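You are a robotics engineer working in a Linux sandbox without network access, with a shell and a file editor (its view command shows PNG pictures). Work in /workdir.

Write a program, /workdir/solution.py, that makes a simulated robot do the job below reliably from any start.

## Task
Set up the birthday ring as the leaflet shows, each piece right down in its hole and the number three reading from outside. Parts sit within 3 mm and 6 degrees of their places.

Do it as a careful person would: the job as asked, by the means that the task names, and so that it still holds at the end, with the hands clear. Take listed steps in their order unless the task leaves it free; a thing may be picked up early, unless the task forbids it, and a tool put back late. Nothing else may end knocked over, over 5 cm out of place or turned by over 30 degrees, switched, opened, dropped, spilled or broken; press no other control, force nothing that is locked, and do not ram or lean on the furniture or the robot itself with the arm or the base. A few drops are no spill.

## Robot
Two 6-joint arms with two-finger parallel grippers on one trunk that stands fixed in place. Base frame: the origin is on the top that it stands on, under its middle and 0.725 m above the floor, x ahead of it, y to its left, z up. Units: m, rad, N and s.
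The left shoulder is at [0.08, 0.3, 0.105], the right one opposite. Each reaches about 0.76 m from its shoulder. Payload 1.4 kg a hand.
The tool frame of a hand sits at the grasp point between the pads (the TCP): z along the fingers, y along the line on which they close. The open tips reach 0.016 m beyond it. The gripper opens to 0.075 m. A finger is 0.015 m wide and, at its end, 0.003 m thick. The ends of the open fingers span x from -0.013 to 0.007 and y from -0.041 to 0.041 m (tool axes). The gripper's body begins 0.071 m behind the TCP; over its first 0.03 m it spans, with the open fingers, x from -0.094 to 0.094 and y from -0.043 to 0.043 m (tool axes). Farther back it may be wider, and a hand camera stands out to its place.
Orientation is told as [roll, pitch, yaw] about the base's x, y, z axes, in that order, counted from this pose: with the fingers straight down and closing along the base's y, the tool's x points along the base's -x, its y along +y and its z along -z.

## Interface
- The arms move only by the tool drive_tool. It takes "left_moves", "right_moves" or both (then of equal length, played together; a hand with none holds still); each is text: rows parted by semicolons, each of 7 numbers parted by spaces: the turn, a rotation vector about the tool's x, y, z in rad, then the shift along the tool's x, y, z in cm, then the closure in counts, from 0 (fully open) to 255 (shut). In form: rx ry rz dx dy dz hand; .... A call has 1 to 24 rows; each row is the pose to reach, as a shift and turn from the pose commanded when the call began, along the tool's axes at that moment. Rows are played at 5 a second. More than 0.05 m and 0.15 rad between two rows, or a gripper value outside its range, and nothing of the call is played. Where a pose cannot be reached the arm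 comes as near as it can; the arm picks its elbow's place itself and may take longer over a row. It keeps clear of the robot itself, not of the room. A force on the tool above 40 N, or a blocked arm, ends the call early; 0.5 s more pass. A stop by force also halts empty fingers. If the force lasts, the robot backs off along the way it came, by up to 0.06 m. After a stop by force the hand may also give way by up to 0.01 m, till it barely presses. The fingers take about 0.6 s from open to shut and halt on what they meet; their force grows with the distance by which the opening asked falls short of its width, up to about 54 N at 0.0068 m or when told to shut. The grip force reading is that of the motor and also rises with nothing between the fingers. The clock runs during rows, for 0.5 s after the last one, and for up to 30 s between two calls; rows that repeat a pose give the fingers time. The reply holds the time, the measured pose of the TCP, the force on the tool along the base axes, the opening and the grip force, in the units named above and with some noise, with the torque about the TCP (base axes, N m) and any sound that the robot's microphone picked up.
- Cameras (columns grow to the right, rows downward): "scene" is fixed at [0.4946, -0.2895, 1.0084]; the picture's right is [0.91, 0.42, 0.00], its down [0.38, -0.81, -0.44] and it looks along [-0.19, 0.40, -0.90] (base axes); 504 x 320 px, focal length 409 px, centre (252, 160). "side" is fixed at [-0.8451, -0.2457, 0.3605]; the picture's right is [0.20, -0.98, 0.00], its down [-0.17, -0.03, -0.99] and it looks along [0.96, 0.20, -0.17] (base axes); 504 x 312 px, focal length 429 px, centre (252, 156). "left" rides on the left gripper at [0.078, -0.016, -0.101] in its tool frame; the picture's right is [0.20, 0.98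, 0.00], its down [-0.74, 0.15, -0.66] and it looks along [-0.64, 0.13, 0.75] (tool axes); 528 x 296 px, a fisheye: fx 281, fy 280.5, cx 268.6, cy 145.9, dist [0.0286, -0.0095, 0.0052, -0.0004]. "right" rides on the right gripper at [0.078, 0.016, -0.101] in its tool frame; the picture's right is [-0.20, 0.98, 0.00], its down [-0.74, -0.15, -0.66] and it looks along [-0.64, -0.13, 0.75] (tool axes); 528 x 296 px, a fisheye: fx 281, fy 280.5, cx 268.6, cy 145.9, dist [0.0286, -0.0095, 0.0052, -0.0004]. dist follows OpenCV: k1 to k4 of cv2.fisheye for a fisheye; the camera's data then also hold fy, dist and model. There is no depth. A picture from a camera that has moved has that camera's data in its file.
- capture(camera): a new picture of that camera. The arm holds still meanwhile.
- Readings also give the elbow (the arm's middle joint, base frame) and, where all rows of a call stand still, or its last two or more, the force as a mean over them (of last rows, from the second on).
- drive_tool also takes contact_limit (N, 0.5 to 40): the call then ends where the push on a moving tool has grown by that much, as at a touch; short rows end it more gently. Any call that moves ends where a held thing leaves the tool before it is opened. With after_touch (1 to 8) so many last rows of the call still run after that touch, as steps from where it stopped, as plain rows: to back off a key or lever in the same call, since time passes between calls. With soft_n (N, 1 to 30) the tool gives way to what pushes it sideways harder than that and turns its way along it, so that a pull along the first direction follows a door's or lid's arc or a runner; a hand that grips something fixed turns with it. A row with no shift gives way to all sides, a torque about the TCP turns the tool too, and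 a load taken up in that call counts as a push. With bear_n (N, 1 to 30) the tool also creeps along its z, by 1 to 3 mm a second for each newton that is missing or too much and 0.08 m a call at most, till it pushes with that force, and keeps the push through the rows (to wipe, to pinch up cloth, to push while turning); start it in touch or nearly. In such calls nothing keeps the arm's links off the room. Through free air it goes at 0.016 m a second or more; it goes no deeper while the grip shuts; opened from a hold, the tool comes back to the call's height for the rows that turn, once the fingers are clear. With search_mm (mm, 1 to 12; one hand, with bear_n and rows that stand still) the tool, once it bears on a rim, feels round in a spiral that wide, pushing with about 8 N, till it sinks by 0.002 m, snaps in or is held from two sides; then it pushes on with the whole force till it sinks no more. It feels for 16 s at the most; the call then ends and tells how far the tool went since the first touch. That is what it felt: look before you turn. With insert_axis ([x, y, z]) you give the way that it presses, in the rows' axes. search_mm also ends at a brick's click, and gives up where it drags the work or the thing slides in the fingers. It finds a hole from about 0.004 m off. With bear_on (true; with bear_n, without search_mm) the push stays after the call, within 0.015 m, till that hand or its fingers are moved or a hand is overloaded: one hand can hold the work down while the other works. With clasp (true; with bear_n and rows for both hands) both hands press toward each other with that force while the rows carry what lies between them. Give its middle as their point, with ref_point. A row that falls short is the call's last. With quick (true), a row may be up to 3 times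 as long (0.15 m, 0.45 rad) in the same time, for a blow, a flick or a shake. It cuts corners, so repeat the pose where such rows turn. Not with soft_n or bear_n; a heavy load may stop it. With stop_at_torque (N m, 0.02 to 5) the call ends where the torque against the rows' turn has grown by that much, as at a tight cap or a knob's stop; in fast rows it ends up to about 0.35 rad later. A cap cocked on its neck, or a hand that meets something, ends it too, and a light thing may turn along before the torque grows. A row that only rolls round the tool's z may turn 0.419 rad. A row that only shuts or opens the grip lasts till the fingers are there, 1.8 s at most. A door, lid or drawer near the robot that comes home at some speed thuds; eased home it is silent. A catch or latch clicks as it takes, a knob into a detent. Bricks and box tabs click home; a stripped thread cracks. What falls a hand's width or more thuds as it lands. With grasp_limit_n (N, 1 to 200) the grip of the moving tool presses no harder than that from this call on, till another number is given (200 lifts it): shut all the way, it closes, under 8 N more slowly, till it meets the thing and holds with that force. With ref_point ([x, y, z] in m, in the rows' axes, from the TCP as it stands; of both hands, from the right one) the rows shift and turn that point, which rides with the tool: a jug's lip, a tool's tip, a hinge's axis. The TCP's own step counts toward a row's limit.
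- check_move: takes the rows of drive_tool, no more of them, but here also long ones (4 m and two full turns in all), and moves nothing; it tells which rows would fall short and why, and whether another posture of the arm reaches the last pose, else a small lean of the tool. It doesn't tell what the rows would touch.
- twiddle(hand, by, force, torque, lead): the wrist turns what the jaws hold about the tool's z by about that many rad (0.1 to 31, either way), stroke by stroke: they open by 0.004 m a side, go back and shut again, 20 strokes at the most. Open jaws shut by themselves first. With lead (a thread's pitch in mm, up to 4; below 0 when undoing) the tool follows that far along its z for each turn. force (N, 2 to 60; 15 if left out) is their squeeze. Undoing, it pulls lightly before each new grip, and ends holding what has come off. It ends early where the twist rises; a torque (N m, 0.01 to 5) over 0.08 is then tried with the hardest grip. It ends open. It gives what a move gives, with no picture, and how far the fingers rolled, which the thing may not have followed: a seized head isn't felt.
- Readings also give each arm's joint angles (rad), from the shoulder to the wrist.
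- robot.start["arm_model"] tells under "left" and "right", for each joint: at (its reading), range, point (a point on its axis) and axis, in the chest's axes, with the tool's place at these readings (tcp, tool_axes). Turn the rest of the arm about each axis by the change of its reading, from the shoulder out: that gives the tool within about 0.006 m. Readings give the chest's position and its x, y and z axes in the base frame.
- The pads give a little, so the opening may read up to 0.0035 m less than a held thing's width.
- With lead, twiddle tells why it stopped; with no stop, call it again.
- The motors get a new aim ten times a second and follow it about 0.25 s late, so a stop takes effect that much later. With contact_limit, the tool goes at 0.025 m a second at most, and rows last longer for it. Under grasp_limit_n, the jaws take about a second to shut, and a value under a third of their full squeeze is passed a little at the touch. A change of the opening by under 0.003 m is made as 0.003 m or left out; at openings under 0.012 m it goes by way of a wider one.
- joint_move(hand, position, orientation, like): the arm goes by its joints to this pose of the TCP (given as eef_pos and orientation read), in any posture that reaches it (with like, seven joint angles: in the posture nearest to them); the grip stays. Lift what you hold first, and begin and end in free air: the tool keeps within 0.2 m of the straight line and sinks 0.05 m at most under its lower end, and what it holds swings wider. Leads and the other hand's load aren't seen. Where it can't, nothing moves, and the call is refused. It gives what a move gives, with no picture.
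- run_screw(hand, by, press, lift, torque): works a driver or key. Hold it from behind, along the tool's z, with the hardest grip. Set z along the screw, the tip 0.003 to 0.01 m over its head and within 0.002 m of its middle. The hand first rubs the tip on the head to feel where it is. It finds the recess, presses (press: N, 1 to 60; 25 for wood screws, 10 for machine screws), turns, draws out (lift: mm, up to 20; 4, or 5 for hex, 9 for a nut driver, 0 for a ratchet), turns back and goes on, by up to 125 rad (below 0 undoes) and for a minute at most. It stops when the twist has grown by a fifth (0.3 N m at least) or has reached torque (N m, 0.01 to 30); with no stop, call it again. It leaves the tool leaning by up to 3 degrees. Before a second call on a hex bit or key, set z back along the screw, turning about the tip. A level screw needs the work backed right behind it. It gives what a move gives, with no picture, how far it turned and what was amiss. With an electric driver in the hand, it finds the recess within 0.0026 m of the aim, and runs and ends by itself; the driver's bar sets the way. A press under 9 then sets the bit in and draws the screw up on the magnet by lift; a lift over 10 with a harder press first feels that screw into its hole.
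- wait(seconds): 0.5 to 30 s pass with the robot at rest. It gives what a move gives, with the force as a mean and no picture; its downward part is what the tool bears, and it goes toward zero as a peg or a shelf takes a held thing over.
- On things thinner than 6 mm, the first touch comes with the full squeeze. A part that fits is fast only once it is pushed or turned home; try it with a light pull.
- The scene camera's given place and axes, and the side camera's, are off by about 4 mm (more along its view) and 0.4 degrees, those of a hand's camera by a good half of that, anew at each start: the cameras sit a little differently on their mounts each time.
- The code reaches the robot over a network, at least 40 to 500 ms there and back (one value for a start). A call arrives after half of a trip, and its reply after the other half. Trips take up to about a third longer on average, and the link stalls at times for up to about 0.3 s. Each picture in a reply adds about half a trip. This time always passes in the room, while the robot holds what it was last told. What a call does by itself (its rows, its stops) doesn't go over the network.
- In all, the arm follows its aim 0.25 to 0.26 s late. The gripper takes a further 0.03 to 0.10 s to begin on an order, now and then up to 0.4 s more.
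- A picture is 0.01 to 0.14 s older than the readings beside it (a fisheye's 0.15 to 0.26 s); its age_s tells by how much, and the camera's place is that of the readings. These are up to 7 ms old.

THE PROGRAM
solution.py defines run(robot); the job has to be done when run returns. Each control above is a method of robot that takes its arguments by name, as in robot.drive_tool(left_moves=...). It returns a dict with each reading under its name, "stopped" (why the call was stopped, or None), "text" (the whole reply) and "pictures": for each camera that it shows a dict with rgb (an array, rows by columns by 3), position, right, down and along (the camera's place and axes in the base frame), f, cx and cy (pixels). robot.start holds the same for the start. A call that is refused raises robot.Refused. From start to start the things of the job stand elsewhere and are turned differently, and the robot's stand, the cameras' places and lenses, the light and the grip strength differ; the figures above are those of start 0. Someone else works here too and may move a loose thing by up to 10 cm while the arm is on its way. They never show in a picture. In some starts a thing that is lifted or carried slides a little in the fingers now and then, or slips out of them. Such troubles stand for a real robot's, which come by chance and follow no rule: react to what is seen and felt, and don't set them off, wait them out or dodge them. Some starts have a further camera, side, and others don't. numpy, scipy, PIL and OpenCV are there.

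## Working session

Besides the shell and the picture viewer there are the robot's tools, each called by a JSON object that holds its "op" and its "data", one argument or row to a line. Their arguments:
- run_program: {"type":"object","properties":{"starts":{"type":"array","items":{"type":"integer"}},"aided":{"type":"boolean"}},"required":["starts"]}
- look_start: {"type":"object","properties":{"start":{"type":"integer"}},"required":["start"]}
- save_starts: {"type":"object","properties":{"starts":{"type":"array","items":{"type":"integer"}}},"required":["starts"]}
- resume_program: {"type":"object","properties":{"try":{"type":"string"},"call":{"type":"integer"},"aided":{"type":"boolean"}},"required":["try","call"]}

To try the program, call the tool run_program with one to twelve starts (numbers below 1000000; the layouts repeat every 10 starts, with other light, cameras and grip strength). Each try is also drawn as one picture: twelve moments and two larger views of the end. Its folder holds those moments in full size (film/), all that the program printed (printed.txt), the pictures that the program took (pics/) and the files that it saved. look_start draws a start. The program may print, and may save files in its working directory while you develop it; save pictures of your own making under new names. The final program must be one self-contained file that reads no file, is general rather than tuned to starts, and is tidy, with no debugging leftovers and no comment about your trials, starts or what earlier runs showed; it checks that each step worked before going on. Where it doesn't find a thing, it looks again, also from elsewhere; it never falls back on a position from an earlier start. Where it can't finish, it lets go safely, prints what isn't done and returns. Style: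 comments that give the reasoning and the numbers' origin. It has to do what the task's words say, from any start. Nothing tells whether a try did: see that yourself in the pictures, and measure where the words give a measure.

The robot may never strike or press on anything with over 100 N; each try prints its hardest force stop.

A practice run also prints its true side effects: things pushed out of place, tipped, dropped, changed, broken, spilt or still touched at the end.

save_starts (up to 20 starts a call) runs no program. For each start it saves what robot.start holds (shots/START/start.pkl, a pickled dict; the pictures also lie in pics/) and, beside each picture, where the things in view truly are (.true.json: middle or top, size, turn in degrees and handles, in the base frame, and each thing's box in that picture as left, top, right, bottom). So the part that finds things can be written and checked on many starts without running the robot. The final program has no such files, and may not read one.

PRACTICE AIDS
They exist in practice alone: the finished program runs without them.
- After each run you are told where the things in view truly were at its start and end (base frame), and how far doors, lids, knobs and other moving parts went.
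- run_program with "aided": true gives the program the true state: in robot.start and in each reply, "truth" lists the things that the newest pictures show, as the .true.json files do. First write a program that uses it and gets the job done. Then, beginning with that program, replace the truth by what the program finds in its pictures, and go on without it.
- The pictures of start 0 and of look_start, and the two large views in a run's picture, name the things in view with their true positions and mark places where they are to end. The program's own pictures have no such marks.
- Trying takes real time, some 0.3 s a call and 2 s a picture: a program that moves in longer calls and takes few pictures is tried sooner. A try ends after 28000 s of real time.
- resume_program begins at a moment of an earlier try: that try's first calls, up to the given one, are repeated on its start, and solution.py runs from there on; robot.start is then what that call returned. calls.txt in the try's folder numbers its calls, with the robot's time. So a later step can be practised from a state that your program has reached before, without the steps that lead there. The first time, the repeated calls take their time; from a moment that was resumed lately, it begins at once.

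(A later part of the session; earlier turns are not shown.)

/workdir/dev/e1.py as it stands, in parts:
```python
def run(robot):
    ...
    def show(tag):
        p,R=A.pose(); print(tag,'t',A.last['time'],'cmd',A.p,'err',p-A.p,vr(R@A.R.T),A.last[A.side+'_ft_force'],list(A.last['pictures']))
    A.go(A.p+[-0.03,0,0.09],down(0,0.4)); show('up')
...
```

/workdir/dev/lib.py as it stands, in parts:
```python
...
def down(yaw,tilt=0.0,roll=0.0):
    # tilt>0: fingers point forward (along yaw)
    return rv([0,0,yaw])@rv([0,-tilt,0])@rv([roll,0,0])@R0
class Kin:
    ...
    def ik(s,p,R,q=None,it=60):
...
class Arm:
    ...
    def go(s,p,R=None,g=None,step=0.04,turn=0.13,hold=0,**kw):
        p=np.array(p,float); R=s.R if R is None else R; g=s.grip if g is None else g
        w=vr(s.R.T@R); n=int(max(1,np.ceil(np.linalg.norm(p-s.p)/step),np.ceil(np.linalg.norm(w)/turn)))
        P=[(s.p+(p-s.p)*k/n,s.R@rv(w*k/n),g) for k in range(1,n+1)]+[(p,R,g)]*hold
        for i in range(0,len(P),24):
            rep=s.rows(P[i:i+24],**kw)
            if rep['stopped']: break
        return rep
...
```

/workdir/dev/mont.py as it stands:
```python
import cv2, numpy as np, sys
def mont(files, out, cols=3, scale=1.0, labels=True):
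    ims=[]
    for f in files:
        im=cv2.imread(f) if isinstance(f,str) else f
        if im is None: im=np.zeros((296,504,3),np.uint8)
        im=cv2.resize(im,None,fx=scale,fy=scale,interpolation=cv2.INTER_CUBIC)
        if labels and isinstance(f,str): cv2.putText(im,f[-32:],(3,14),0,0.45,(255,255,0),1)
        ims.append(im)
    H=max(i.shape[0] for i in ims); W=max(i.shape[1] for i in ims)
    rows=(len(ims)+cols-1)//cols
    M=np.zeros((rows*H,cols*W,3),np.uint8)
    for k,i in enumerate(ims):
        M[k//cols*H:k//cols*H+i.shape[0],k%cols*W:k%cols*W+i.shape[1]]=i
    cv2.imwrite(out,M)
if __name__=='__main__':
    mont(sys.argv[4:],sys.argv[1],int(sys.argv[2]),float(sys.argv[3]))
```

View /workdir/v/a.png

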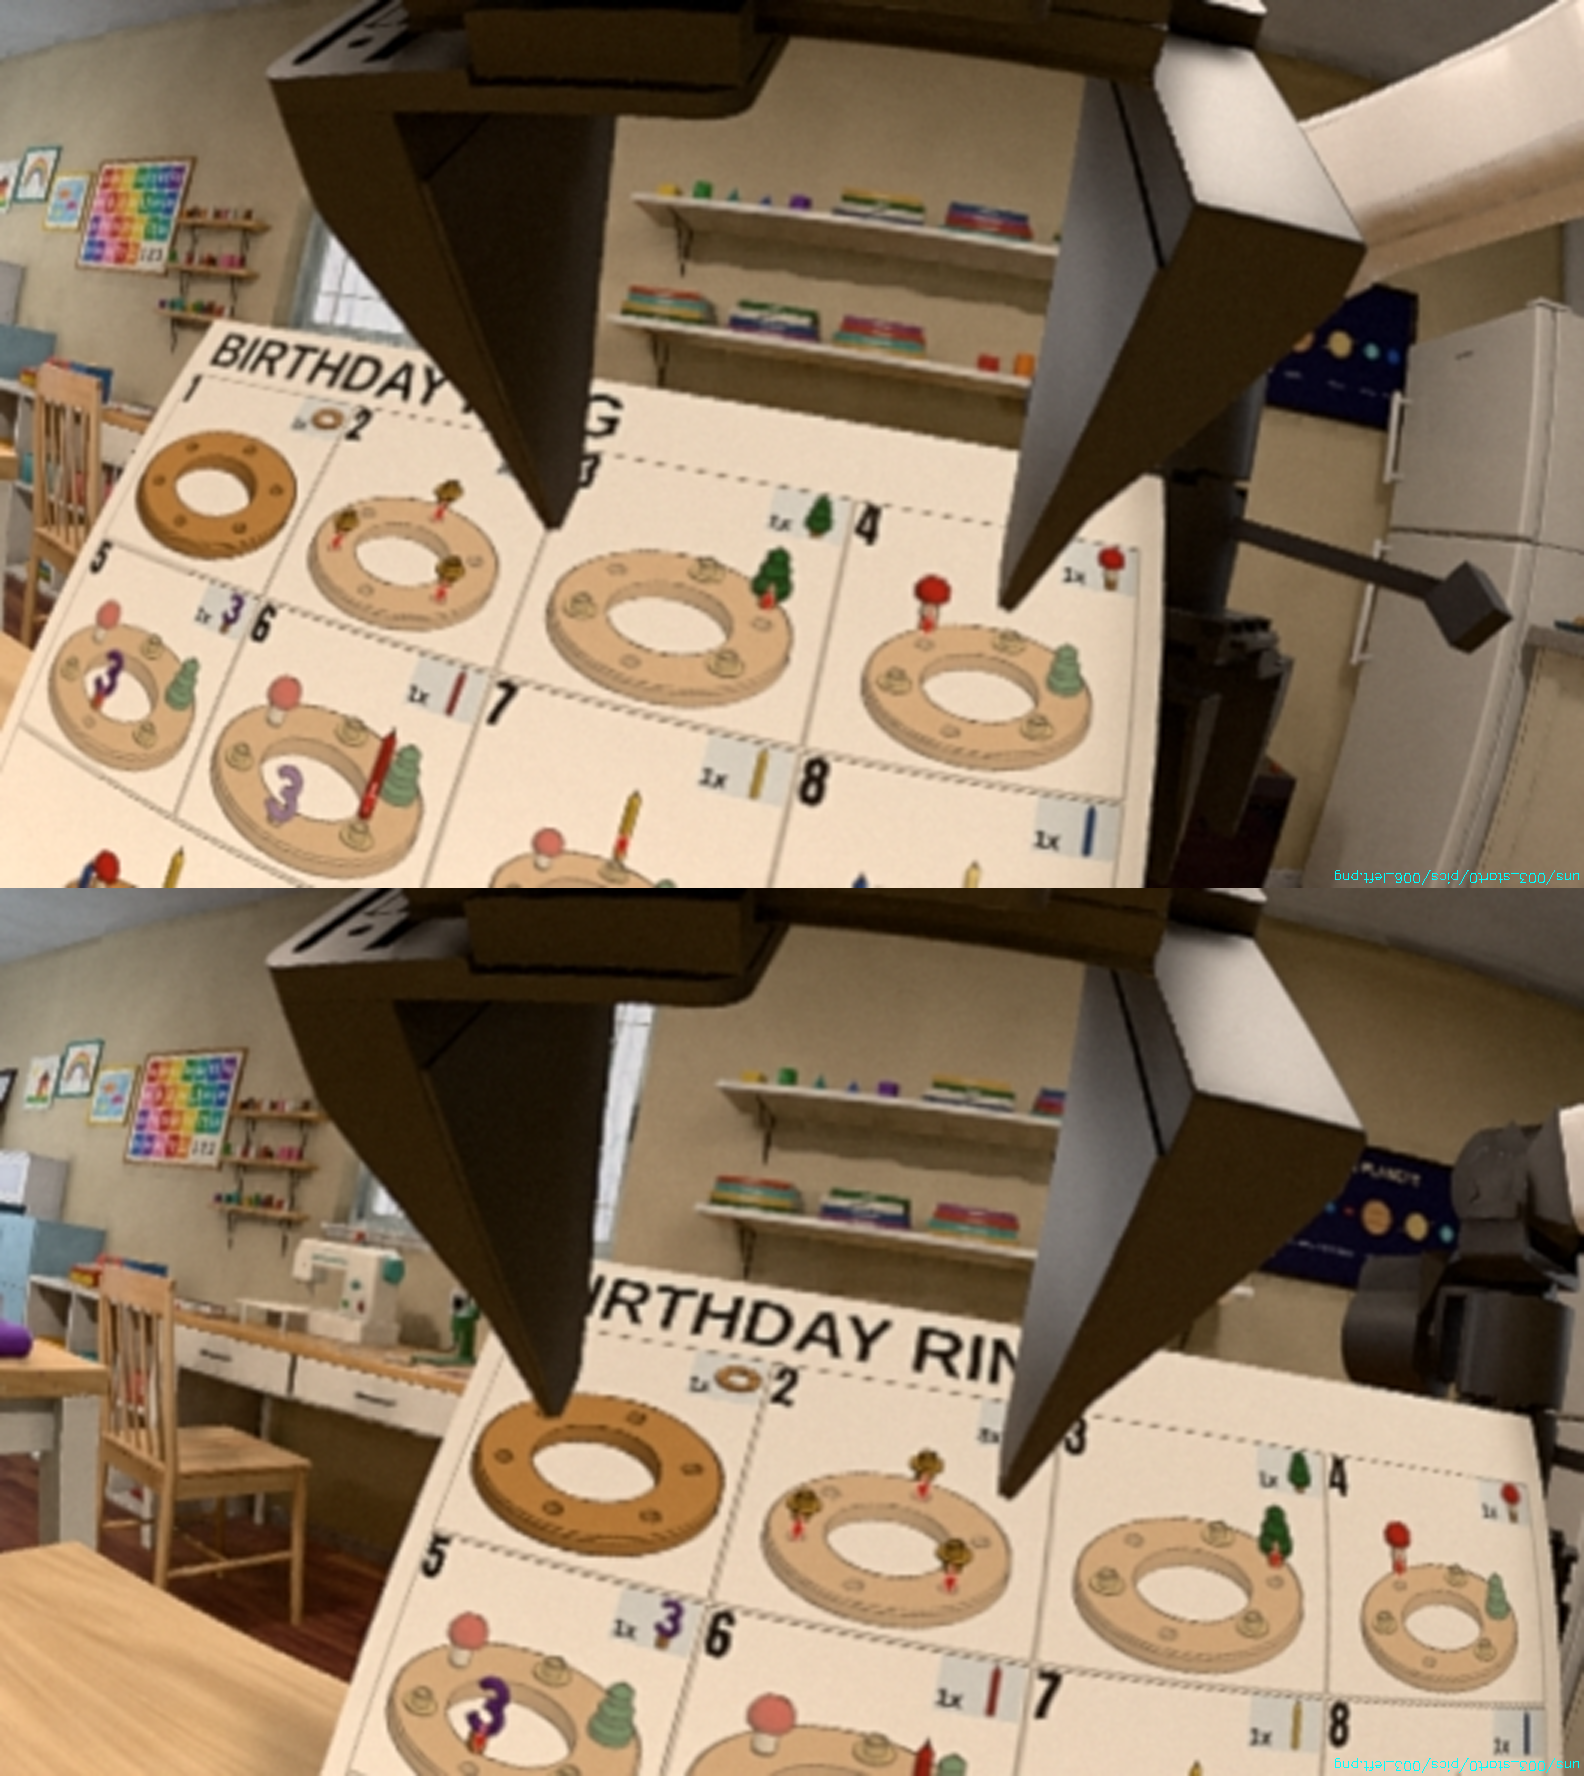

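```bash
cd /workdir; python3 dev/mont.py v/a.png 2 1.7 $(ls runs/003_start0/pics/*left.png | sed -n 4,8p)
cat > dev/cam.py <<'E'
import numpy as np, cv2
def project(pic,P):
    P=np.asarray(P,float); M=np.array([pic['right'],pic['down'],pic['along']])
    c=(P-pic['position'])@M.T
    if pic.get('model')=='fisheye':
        r=np.hypot(c[...,0],c[...,1]); th=np.arctan2(r,c[...,2]); k=pic['dist']
        d=th*(1+k[0]*th**2+k[1]*th**4+k[2]*th**6+k[3]*th**8)/np.maximum(r,1e-9)
        return np.stack([pic['f']*d*c[...,0]+pic['cx'],pic['fy']*d*c[...,1]+pic['cy']],-1)
    return np.stack([pic['f']*c[...,0]/c[...,2]+pic['cx'],pic['f']*c[...,1]/c[...,2]+pic['cy']],-1)
E
python3 - <<'E'
import sys,pickle,json; sys.path.insert(0,'/workdir/dev')
from cam import *; from mont import mont
ims=[]
for s,cam in [(0,'side'),(1,'scene'),(2,'side'),(3,'scene'),(4,'scene'),(5,'side'),(6,'scene'),(7,'side'),(8,'scene'),(19,'side'),(14,'side'),(13,'side')]:
    d=pickle.load(open(f'shots/{s}/start.pkl','rb')); pic=d['pictures'][cam]
    L=[t for t in json.load(open(f'shots/{s}/pics/000_scene.true.json'))['things'] if 'leaflet' in t['name']][0]
    y=np.radians(L['yaw']); ex=np.array([np.cos(y),np.sin(y),0]); ey=np.array([-ex[1],ex[0],0])
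    c=np.array(L['centre']); c[2]=0
    u,v=np.meshgrid(np.linspace(-.22,.22,440),np.linspace(.31,0,310))
    up=ey*np.sin(.52)+np.array([0,0,np.cos(.52)])
    P=c-0.0965*ey+u[...,None]*ex+v[...,None]*up
    uv=project(pic,P).astype(np.float32)
    im=cv2.remap(pic['rgb'][...,::-1].copy(),uv[...,0],uv[...,1],cv2.INTER_CUBIC); cv2.putText(im,str(s),(400,20),0,.6,(255,0,0),2); ims.append(im)
mont(ims,'v/b.png',4,1)
E
```

```text
(no output)
```

View /workdir/v/a.png

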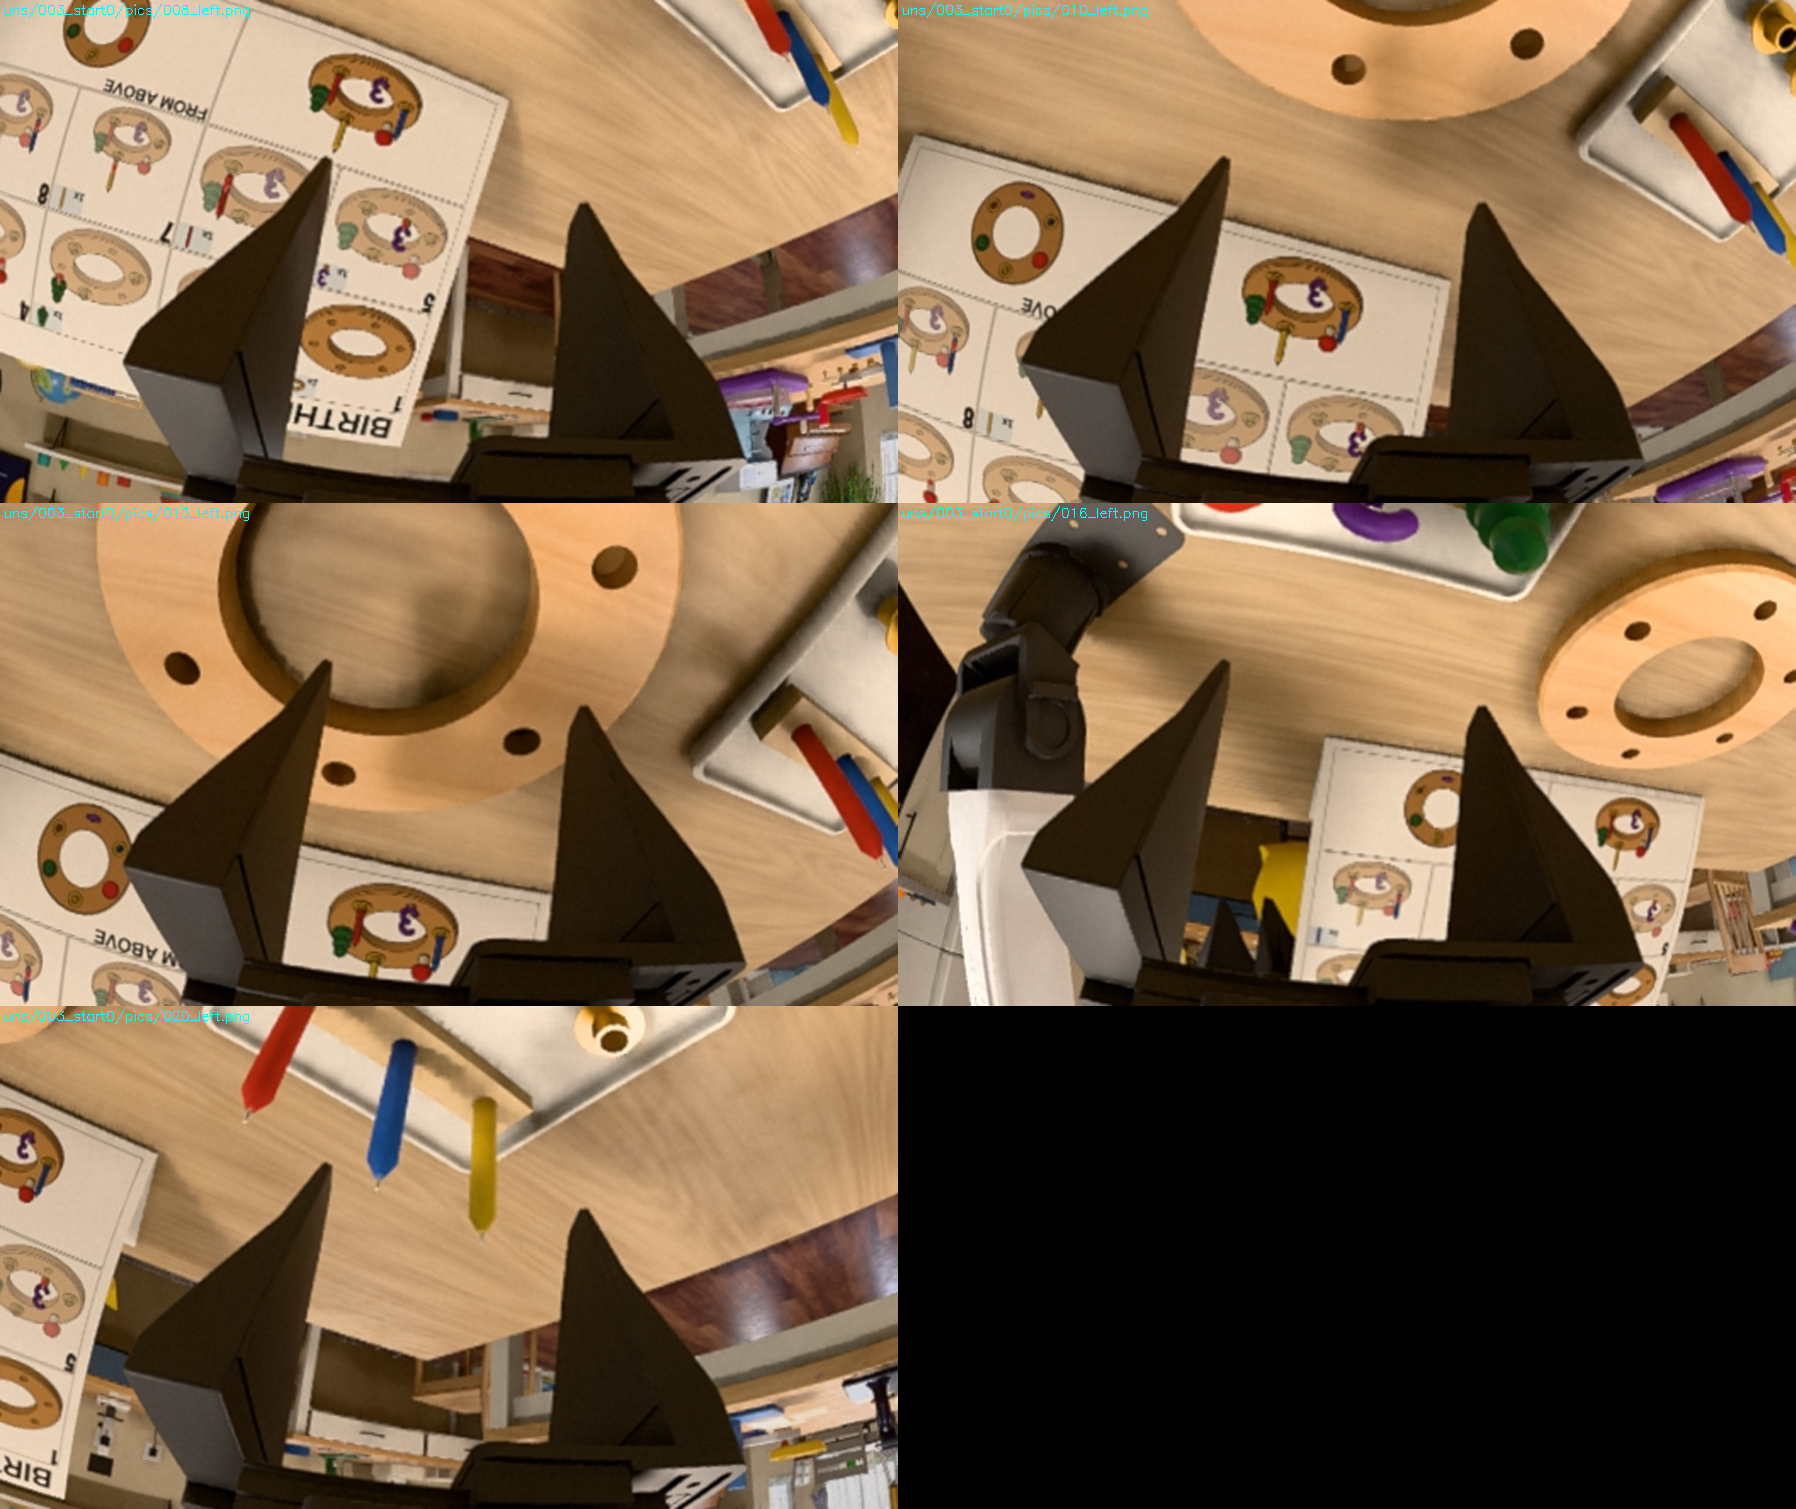

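View /workdir/v/b.png

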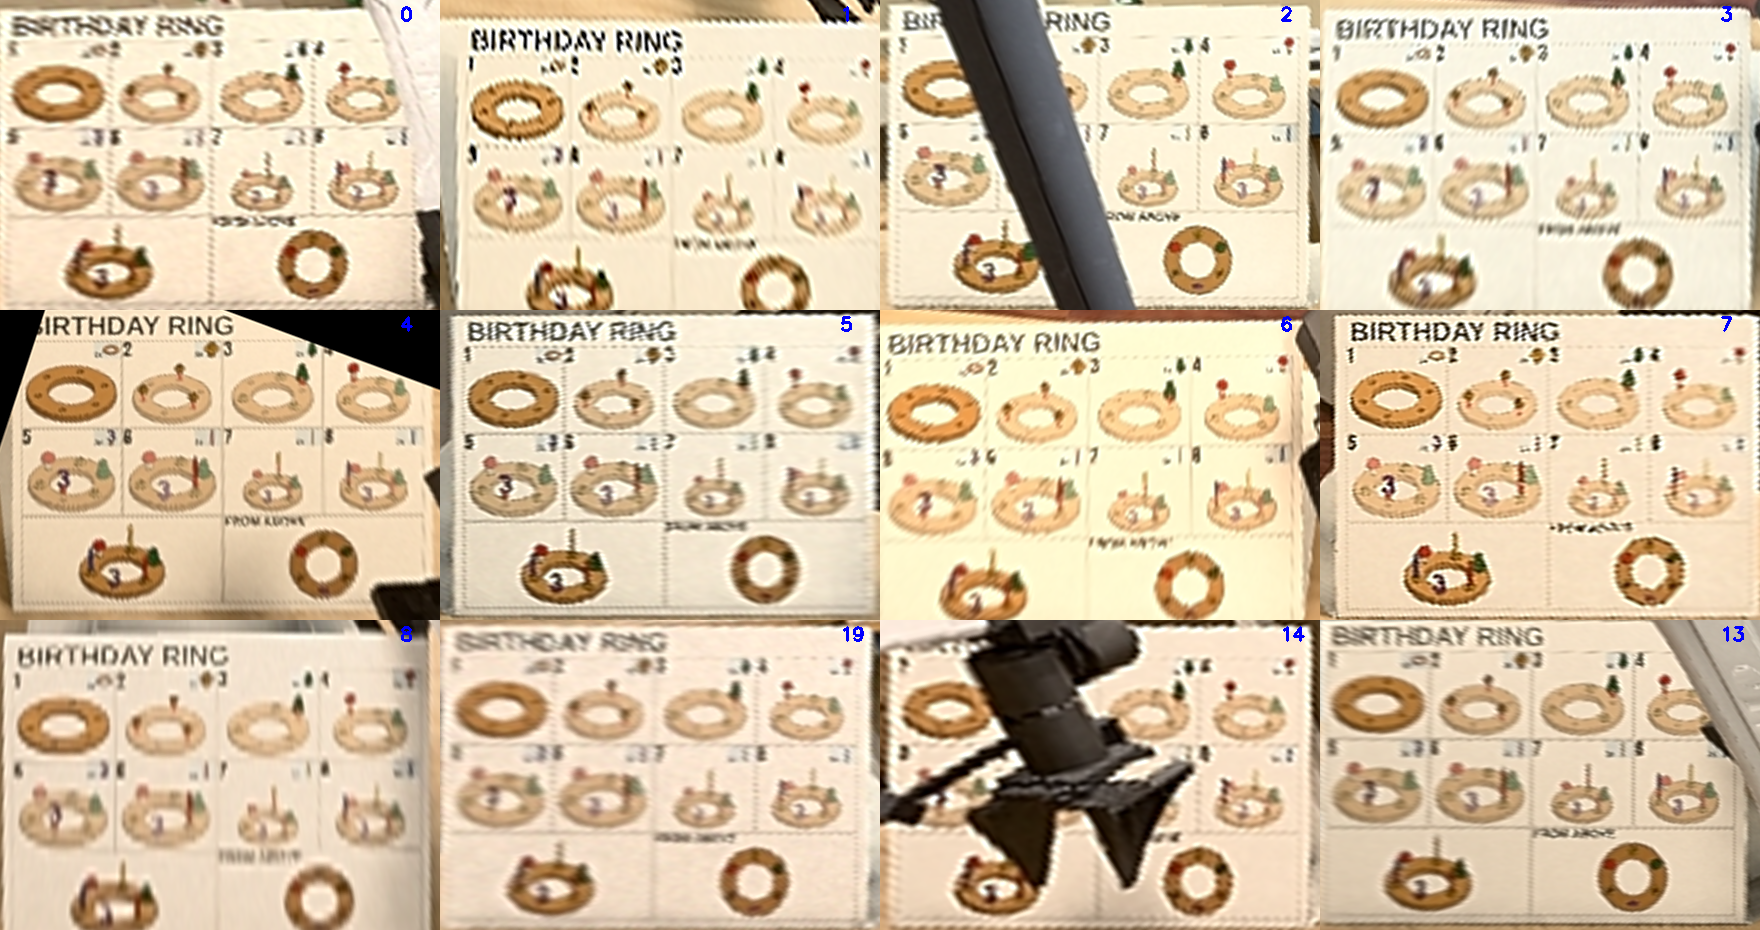

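```bash
cd /workdir; cat > dev/e2.py <<'E'
def run(robot):
    np.set_printoptions(precision=4,suppress=True,linewidth=150)
    log=[('start',None,None,None,robot.start)]
    S={'th':robot.start['truth']}
    get=lambda n:[t for t in S['th'] if t['name']==n]
    ring=np.array(get('birthday ring')[0]['centre'])
    A=Arm(robot,'left' if ring[1]>-0.05 else 'right',log); base=A.kin.pt[0]
    def cap():
        r=A.cap()
        if r.get('truth'): S['th']=r['truth']
    def view(c,dyaw,tilt,z,ahead):
        c=np.array(c); yaw=np.arctan2(*(c-base)[1::-1])+np.radians(dyaw); f=np.array([np.cos(yaw),np.sin(yaw),0])
        p=c-ahead*f; p[2]=z; R=down(yaw,np.radians(tilt))
        q,e=A.kin.ik(p,R)
        if e>1e-3: print('skip',dyaw,tilt,z); return
        A.go(p,R,hold=2); cap()
    A.go(A.p+[-0.03,0,0.03],down(np.arctan2(*(A.p-base)[1::-1])*0,0.3))
    rg=lambda:get('birthday ring')[0]['centre']
    for a in [(0,10,.15,.08),(0,20,.15,.12),(30,10,.14,.08),(-30,10,.14,.08),(0,10,.15,.08),(-60,5,.13,.06),(-90,0,.13,.05),(-60,5,.13,.06),(0,0,.12,.05),(0,0,.07,.03),(0,0,.05,-.085),(0,15,.05,-.085),(0,15,.05,0),(0,15,.05,.085),(0,30,.07,.085),(0,15,.05,.085),(0,10,.15,.08),(50,5,.14,.06),(0,10,.15,.08)]:
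        view(rg(),*a)
    t=get('wooden number three')[0]['centre']
    view(t,0,15,.14,.09); view(t,-45,10,.13,.07); view(t,40,20,.12,.08); view(t,40,35,.11,.09)
    view(rg(),0,15,.16,.05)
    t=get('candle tray')[0]['centre']
    view(t,0,15,.15,.11); view(t,-30,20,.14,.12);view(t,30,20,.14,.12);view(t,0,35,.12,.16)
    pickle.dump(log,open('log.pkl','wb'))
E
cat dev/lib.py dev/e2.py > solution.py
```

```text
(no output)
```

{"op": "run_program", "data": {
  "starts": [1,2,4],
  "aided": true
}}

```text
start 1: the program ran to its end; ended at 61 s after 57 calls; force stops 0; side effects: none; picture: runs/004_start1/film.png
truly, at the start (base frame, m): birthday ring middle [0.308, 0.127, 0.01], turned -140.0 degrees; candle holder middle [0.515, 0.388, 0.02], turned -45.0 degrees; red birthday candle middle [0.496, 0.255, 0.051], turned -45.0 degrees; candle holder middle [0.477, 0.35, 0.02], turned -45.0 degrees; yellow birthday candle middle [0.572, 0.332, 0.051], turned -45.0 degrees; candle holder middle [0.439, 0.312, 0.02], turned -45.0 degrees; blue birthday candle middle [0.534, 0.293, 0.051], turned -45.0 degrees; wooden number three middle [0.137, -0.047, 0.043], turned -135.0 degrees; wooden fir tree middle [0.176, -0.008, 0.04], turned -135.0 degrees; wooden toadstool middle [0.1, -0.084, 0.037], turned -135.0 degrees; candle tray middle [0.506, 0.322, 0.009], turned -135.0 degrees; birthday ring leaflet middle [0.487, -0.151, 0.133], turned -133.0 degrees; figure tray middle [0.138, -0.046, 0.009], turned -135.0 degrees
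truly, at the end (base frame, m): birthday ring middle [0.308, 0.127, 0.01], turned -140.0 degrees; candle holder middle [0.515, 0.388, 0.02], turned -45.0 degrees; red birthday candle middle [0.496, 0.255, 0.051], turned -45.0 degrees; candle holder middle [0.477, 0.35, 0.02], turned -45.0 degrees; yellow birthday candle middle [0.572, 0.332, 0.051], turned -45.0 degrees; candle holder middle [0.439, 0.312, 0.02], turned -45.0 degrees; blue birthday candle middle [0.534, 0.293, 0.051], turned -45.0 degrees; wooden number three middle [0.137, -0.047, 0.043], turned -135.0 degrees; wooden fir tree middle [0.176, -0.008, 0.04], turned -135.0 degrees; wooden toadstool middle [0.1, -0.084, 0.037], turned -135.0 degrees; candle tray middle [0.506, 0.322, 0.009], turned -135.0 degrees; birthday ring leaflet middle [0.487, -0.151, 0.133], turned -133.0 degrees; figure tray middle [0.138, -0.046, 0.009], turned -135.0 degrees

start 2: the program ran to its end; ended at 65 s after 57 calls; force stops 0; side effects: none; picture: runs/004_start2/film.png
truly, at the start (base frame, m): birthday ring middle [0.257, 0.083, 0.01], turned -135.0 degrees; candle holder middle [0.461, 0.359, 0.02], turned -31.0 degrees; red birthday candle middle [0.474, 0.225, 0.051], turned -31.0 degrees; candle holder middle [0.433, 0.313, 0.02], turned -31.0 degrees; yellow birthday candle middle [0.529, 0.318, 0.051], turned -31.0 degrees; candle holder middle [0.405, 0.266, 0.02], turned -31.0 degrees; blue birthday candle middle [0.502, 0.272, 0.051], turned -31.0 degrees; wooden number three middle [0.108, -0.087, 0.043], turned -134.0 degrees; wooden fir tree middle [0.147, -0.047, 0.04], turned -134.0 degrees; wooden toadstool middle [0.071, -0.125, 0.037], turned -134.0 degrees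; candle tray middle [0.467, 0.292, 0.009], turned -121.0 degrees; figure tray middle [0.109, -0.086, 0.009], turned -134.0 degrees; birthday ring leaflet middle [0.57, -0.084, 0.133], turned -130.0 degrees
truly, at the end (base frame, m): birthday ring middle [0.257, 0.083, 0.01], turned -135.0 degrees; candle holder middle [0.461, 0.359, 0.02], turned -31.0 degrees; red birthday candle middle [0.474, 0.225, 0.051], turned -31.0 degrees; candle holder middle [0.433, 0.313, 0.02], turned -31.0 degrees; yellow birthday candle middle [0.529, 0.318, 0.051], turned -31.0 degrees; candle holder middle [0.405, 0.266, 0.02], turned -31.0 degrees; blue birthday candle middle [0.502, 0.272, 0.051], turned -31.0 degrees; wooden number three middle [0.108, -0.087, 0.043], turned -134.0 degrees; wooden fir tree middle [0.147, -0.047, 0.04], turned -134.0 degrees; wooden toadstool middle [0.071, -0.125, 0.037], turned -134.0 degrees; candle tray middle [0.467, 0.292, 0.009], turned -121.0 degrees; figure tray middle [0.109, -0.086, 0.009], turned -134.0 degrees; birthday ring leaflet middle [0.57, -0.084, 0.133], turned -130.0 degrees

start 4: the program ran to its end; ended at 75 s after 57 calls; force stops 0; side effects: none; picture: runs/004_start4/film.png
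truly, at the start (base frame, m): birthday ring middle [0.276, -0.212, 0.01], turned -90.0 degrees; candle holder middle [0.23, 0.15, 0.02], turned 1.0 degrees; red birthday candle middle [0.313, 0.044, 0.051], turned 1.0 degrees; candle holder middle [0.232, 0.096, 0.02], turned 1.0 degrees; yellow birthday candle middle [0.31, 0.152, 0.051], turned 1.0 degrees; candle holder middle [0.233, 0.042, 0.02], turned 1.0 degrees; blue birthday candle middle [0.311, 0.098, 0.051], turned 1.0 degrees; wooden number three middle [0.289, -0.443, 0.043], turned -87.0 degrees; wooden fir tree middle [0.286, -0.387, 0.04], turned -87.0 degrees; wooden toadstool middle [0.292, -0.495, 0.037], turned -87.0 degrees; figure tray middle [0.289, -0.441, 0.009], turned -87.0 degrees; birthday ring leaflet middle [0.607, -0.171, 0.133], turned -91.0 degrees; candle tray middle [0.272, 0.097, 0.009], turned -89.0 degrees
truly, at the end (base frame, m): birthday ring middle [0.276, -0.212, 0.01], turned -90.0 degrees; candle holder middle [0.23, 0.15, 0.02], turned 1.0 degrees; red birthday candle middle [0.313, 0.044, 0.051], turned 1.0 degrees; candle holder middle [0.232, 0.096, 0.02], turned 1.0 degrees; yellow birthday candle middle [0.31, 0.152, 0.051], turned 1.0 degrees; candle holder middle [0.233, 0.042, 0.02], turned 1.0 degrees; blue birthday candle middle [0.311, 0.098, 0.051], turned 1.0 degrees; wooden number three middle [0.289, -0.443, 0.043], turned -87.0 degrees; wooden fir tree middle [0.286, -0.387, 0.04], turned -87.0 degrees; wooden toadstool middle [0.292, -0.495, 0.037], turned -87.0 degrees; candle tray middle [0.272, 0.097, 0.009], turned -89.0 degrees; birthday ring leaflet middle [0.607, -0.171, 0.133], turned -91.0 degrees; figure tray middle [0.289, -0.441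, 0.009], turned -87.0 degrees
```

```bash
cd /workdir; cat > dev/tools.py <<'E'
import pickle, cv2, numpy as np, sys
sys.path.insert(0,'/workdir/dev')
from mont import mont
def caps(run):
    return [(e[1],e[4]) for e in pickle.load(open(f'/workdir/runs/{run}/log.pkl','rb')) if e[0]=='cap']
def bgr(p): return p['rgb'][...,::-1].copy()
E
python3 - <<'E'
import sys; sys.path.insert(0,'dev')
from tools import *
C=caps('004_start2'); ims=[]
for i,(c,r) in enumerate(C):
    im=bgr(r['pictures'][c]); cv2.putText(im,str(i),(5,25),0,.9,(255,255,0),2); ims.append(im)
mont([ims[i] for i in [0,1,2,5,6,8,9,10,11,12,13,14,19,20,21,22,24,25,26,27] if i<len(ims)],'v/a.png',4,0.8)
E
```

```text
(no output)
```

View /workdir/v/a.png

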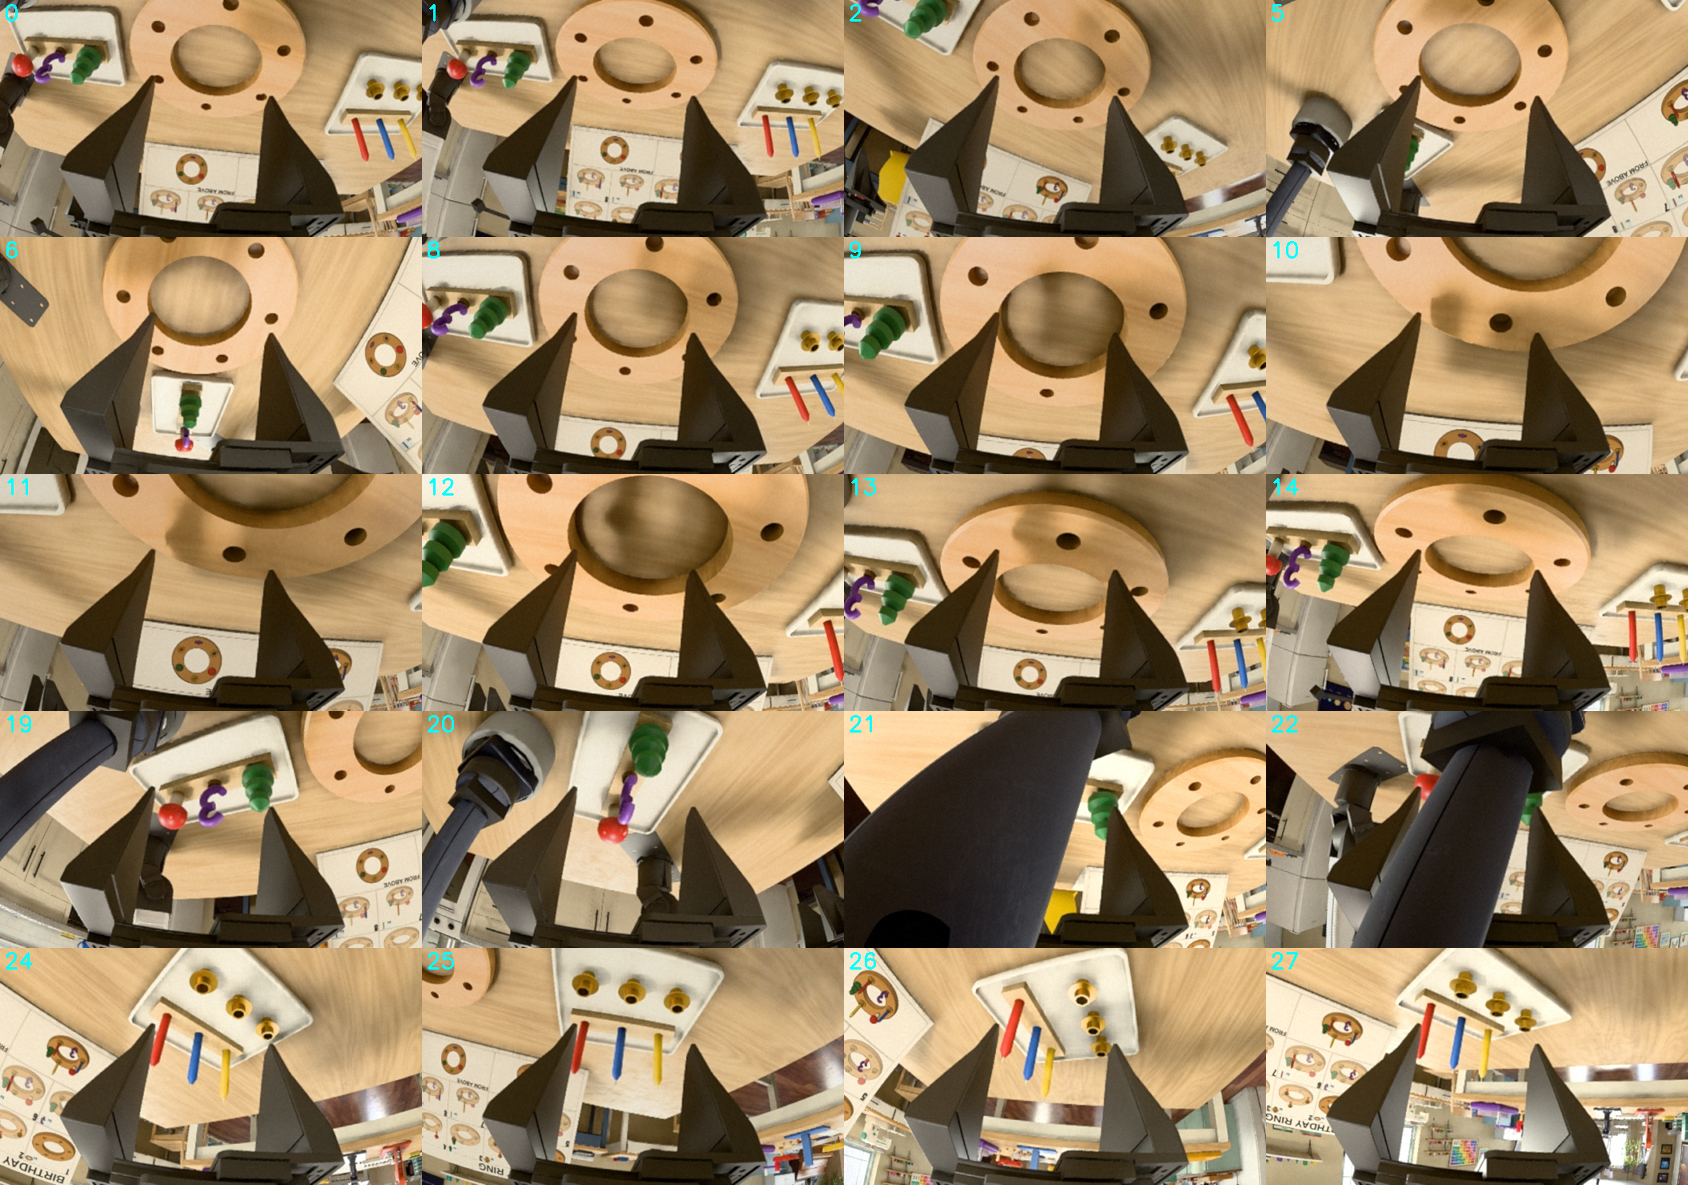

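```bash
cd /workdir; cat > dev/fit.py <<'E'
import numpy as np, cv2
from scipy.ndimage import map_coordinates
from scipy.optimize import least_squares
from scipy.spatial.transform import Rotation as Rot
def rv(v): return cv2.Rodrigues(np.asarray(v,float))[0]
def vr(R): return Rot.from_matrix(R).as_rotvec()
class Cam:
    def __init__(s,pic):
        s.pic=pic; s.p=np.array(pic['position'],float)
        s.R=Rot.from_matrix(np.array([pic['right'],pic['down'],pic['along']]).T).as_matrix()
        s.rgb=pic['rgb']; s.h,s.w=s.rgb.shape[:2]
        s.log=np.log(cv2.GaussianBlur(s.rgb.astype(np.float32),(0,0),0.6)+12)
    def px(s,c):
        pic=s.pic
        r=np.hypot(c[...,0],c[...,1]); th=np.arctan2(r,c[...,2]); k=pic['dist']
        d=th*(1+k[0]*th**2+k[1]*th**4+k[2]*th**6+k[3]*th**8)/np.maximum(r,1e-9)
        return np.stack([pic['f']*d*c[...,0]+pic['cx'],pic['fy']*d*c[...,1]+pic['cy']],-1)+s.off
    off=np.array([-.5,-.5])
    def proj(s,P,p=None,R=None):
        return s.px((P-(s.p if p is None else p))@(s.R if R is None else R))
    def sample(s,img,uv):
        sh=uv.shape[:-1]; m=uv.reshape(-1,1,2).astype(np.float32)
        return np.stack([map_coordinates(img[...,c],[m[:,0,1],m[:,0,0]],order=1,mode='nearest') for c in range(img.shape[2])],-1).reshape(*sh,-1)
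def ring_pts(c,yaw,dims):
    Ro,Ri,Rh,rh=dims; P=[];N=[];K=[]
    def circ(cc,r,n,k,sg):
        a=np.linspace(0,2*np.pi,n,endpoint=False); d=np.c_[np.cos(a),np.sin(a),0*a]
        P.append(cc+r*d);N.append(sg*d);K.append(np.full(n,k))
    circ(c,Ro,180,6,1);circ(c,Ri,120,7,-1)
    for i in range(6):
        a=yaw-np.pi/2+i*np.pi/3; circ(c+Rh*np.array([np.cos(a),np.sin(a),0]),rh,24,i,-1)
    return np.vstack(P),np.vstack(N),np.concatenate(K)
def edges(cam,P,N,K,p,R,L,free):
    uv=cam.proj(P,p,R); T=np.cross(N,[0,0,1.]); t=cam.proj(P+1e-4*T,p,R)-uv; t/=np.linalg.norm(t,axis=1)[:,None]
    n=np.c_[-t[:,1],t[:,0]]; n*=np.sign(((cam.proj(P+1e-4*N,p,R)-uv)*n).sum(1))[:,None]
    s=np.arange(-L-1,L+1.01,0.5); G=uv[:,None]+s[None,:,None]*n[:,None]
    v=sum(cam.sample(cam.log,G+k*t[:,None]) for k in (-1,0,1))/3
    d=v[:,4:]-v[:,:-4]; s=s[2:-2]
    lum=d.mean(2); chroma=d[...,0]-d[...,2]
    g=np.where((K<6)[:,None],-lum,np.hypot(lum,2*chroma))
    j=np.argmax(g[:,1:-1],1)+1; i=np.arange(len(P)); a,b,c=g[i,j-1],g[i,j],g[i,j+1]
    off=s[j]+0.5*np.clip(0.5*(a-c)/np.minimum(a-2*b+c,-1e-9),-1,1)
    E=uv+off[:,None]*n
    ok=(b>0.08)&(b>=a)&(b>=c)&(E[:,0]>3)&(E[:,0]<cam.w-4)&(E[:,1]>3)&(E[:,1]<cam.h-4)&(uv[:,1]>0)&(uv[:,1]<cam.h)&(uv[:,0]>0)&(uv[:,0]<cam.w)
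    ok&=free[np.clip(E[:,1].astype(int),0,cam.h-1),np.clip(E[:,0].astype(int),0,cam.w-1)]
    return E,n,ok,b
def finger_free(side):
    m=np.zeros((296,528),np.uint8)
    poly=np.array([[186,86],[200,86],[196,130],[172,262],[262,266],[275,250],[320,250],[326,130],[336,112],[352,112],[432,225],[445,296],[80,296],[66,208],[160,132]])
    if side=='right': poly=np.c_[537-poly[:,0],poly[:,1]]
    cv2.fillPoly(m,[poly],1); return cv2.dilate(m,np.ones((9,9)))==0
def fit_ring(cam,c,yaw,dims,free,x0=np.zeros(6),Ls=(10,6,3,2,2)):
    P,N,K=ring_pts(c,yaw,dims); x=x0.copy()
    pose=lambda x:(cam.p+x[:3],rv(x[3:])@cam.R)
    for L in Ls:
        E,n,ok,b=edges(cam,P,N,K,*pose(x),L,free)
        f=lambda x:((cam.proj(P[ok],*pose(x))-E[ok])*n[ok]).sum(1)
        x=least_squares(lambda x:np.r_[f(x),x/np.r_[[.02]*3,[.1]*3]*0.2],x,loss='cauchy',f_scale=max(.3,L/5),x_scale=0.01).x
    return x,f(x),(E,n,ok,K,b)
def coarse(cam,c,yaw,dims,free):
    # shift on the plane with the best dark holes
    Ro,Ri,Rh,rh=dims
    g=np.arange(-.15,.15,.001); X,Y=np.meshgrid(g,g); uv=cam.proj(np.dstack([X+c[0],Y+c[1],0*X+c[2]])).astype(np.float32)
    im=cv2.remap(cam.log.mean(2),uv[...,0],uv[...,1],1,borderMode=cv2.BORDER_REPLICATE); ok=cv2.remap(free.astype(np.uint8),uv[...,0],uv[...,1],0)
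    bh=cv2.GaussianBlur(np.minimum(cv2.morphologyEx(im,cv2.MORPH_BLACKHAT,np.ones((21,21))),1)*ok,(0,0),3)
    best=(-1,)
    for dy in np.radians(np.arange(-8,8.1,2)):
        S=0
        for i in range(6):
            a=yaw+dy-np.pi/2+i*np.pi/3; u,v=int(round(150+1000*Rh*np.cos(a))),int(round(150+1000*Rh*np.sin(a)))
            S=S+bh[v-30:v+31,u-30:u+31]
        j=np.unravel_index(np.argmax(S),S.shape)
        if S[j]>best[0]: best=(S[j],dy,np.array([j[1]-30,j[0]-30,0])*.001)
    _,dy,sh=best; Rz=rv([0,0,-dy])
    return np.r_[c+Rz@(cam.p-c-sh)-cam.p,0,0,-dy]
E
cat > dev/a1.py <<'E'
import sys; sys.path.insert(0,'dev')
from tools import *; from fit import *
np.set_printoptions(precision=1,suppress=True,linewidth=170)
dims=[.112,.058,.086,.0075]
ALL=[]
for run in sys.argv[1:]:
  C=caps(run); ims=[]; print(run)
  for i,(s,r) in enumerate(C[:19]):
    cam=Cam(r['pictures'][s]); t=[t for t in r['truth'] if t['name']=='birthday ring'][0]
    c=np.array(t['centre']); c[2]=.019; yaw=np.radians(t['yaw']); free=finger_free(s)
    x,res,(E,n,ok,K,b)=fit_ring(cam,c,yaw,dims,free,coarse(cam,c,yaw,dims,free))
    tcp=np.array(r[s+'_eef_pos']); dt=cam.p+x[:3]+rv(x[3:])@(tcp-cam.p)-tcp
    print(i,'cam',x[:3]*1e3,'rot',np.degrees(x[3:]),'rot(cam)',np.degrees(cam.R.T@x[3:]),'tcp',dt*1e3,'n',ok.sum(),'mad %.2f'%np.median(abs(res)),np.array([np.median(res[K[ok]==k]) for k in (6,7)]+[np.median(res[K[ok]<6])])*10)
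    ALL.append((run,i,s,cam.pic,c,yaw,x,E[ok],n[ok],ok,{k:v for k,v in r.items() if k!='pictures'}))
    im=cv2.resize(bgr(cam.pic),None,fx=2,fy=2,interpolation=cv2.INTER_CUBIC)
    for u in cam.proj(ring_pts(c,yaw,dims)[0],cam.p+x[:3],rv(x[3:])@cam.R): cv2.circle(im,tuple((u*2+.5).round().astype(int).tolist()),1,(255,0,0),-1)
    ims.append(im)
  mont([ims[i] for i in (0,6,9,10,13,14)],f'v/fit_{run}.png',2,0.8)
pickle.dump(ALL,open('dev/all.pkl','wb'))
E
python3 dev/a1.py 004_start2 004_start1 004_start4
```

```text
004_start2Traceback (most recent call last):
  File "/workdir/dev/a1.py", line 12, in <module>
    tcp=np.array(r[s+'_eef_pos']); dt=cam.p+x[:3]+rv(x[3:])@(tcp-cam.p)-tcp
                 ~^^^^^^^^^^^^^^
KeyError: 'left_eef_pos'
```

View /workdir/v/fit_004_start2.png

```text
The path /workdir/v/fit_004_start2.png does not exist. Please provide a valid path.
```

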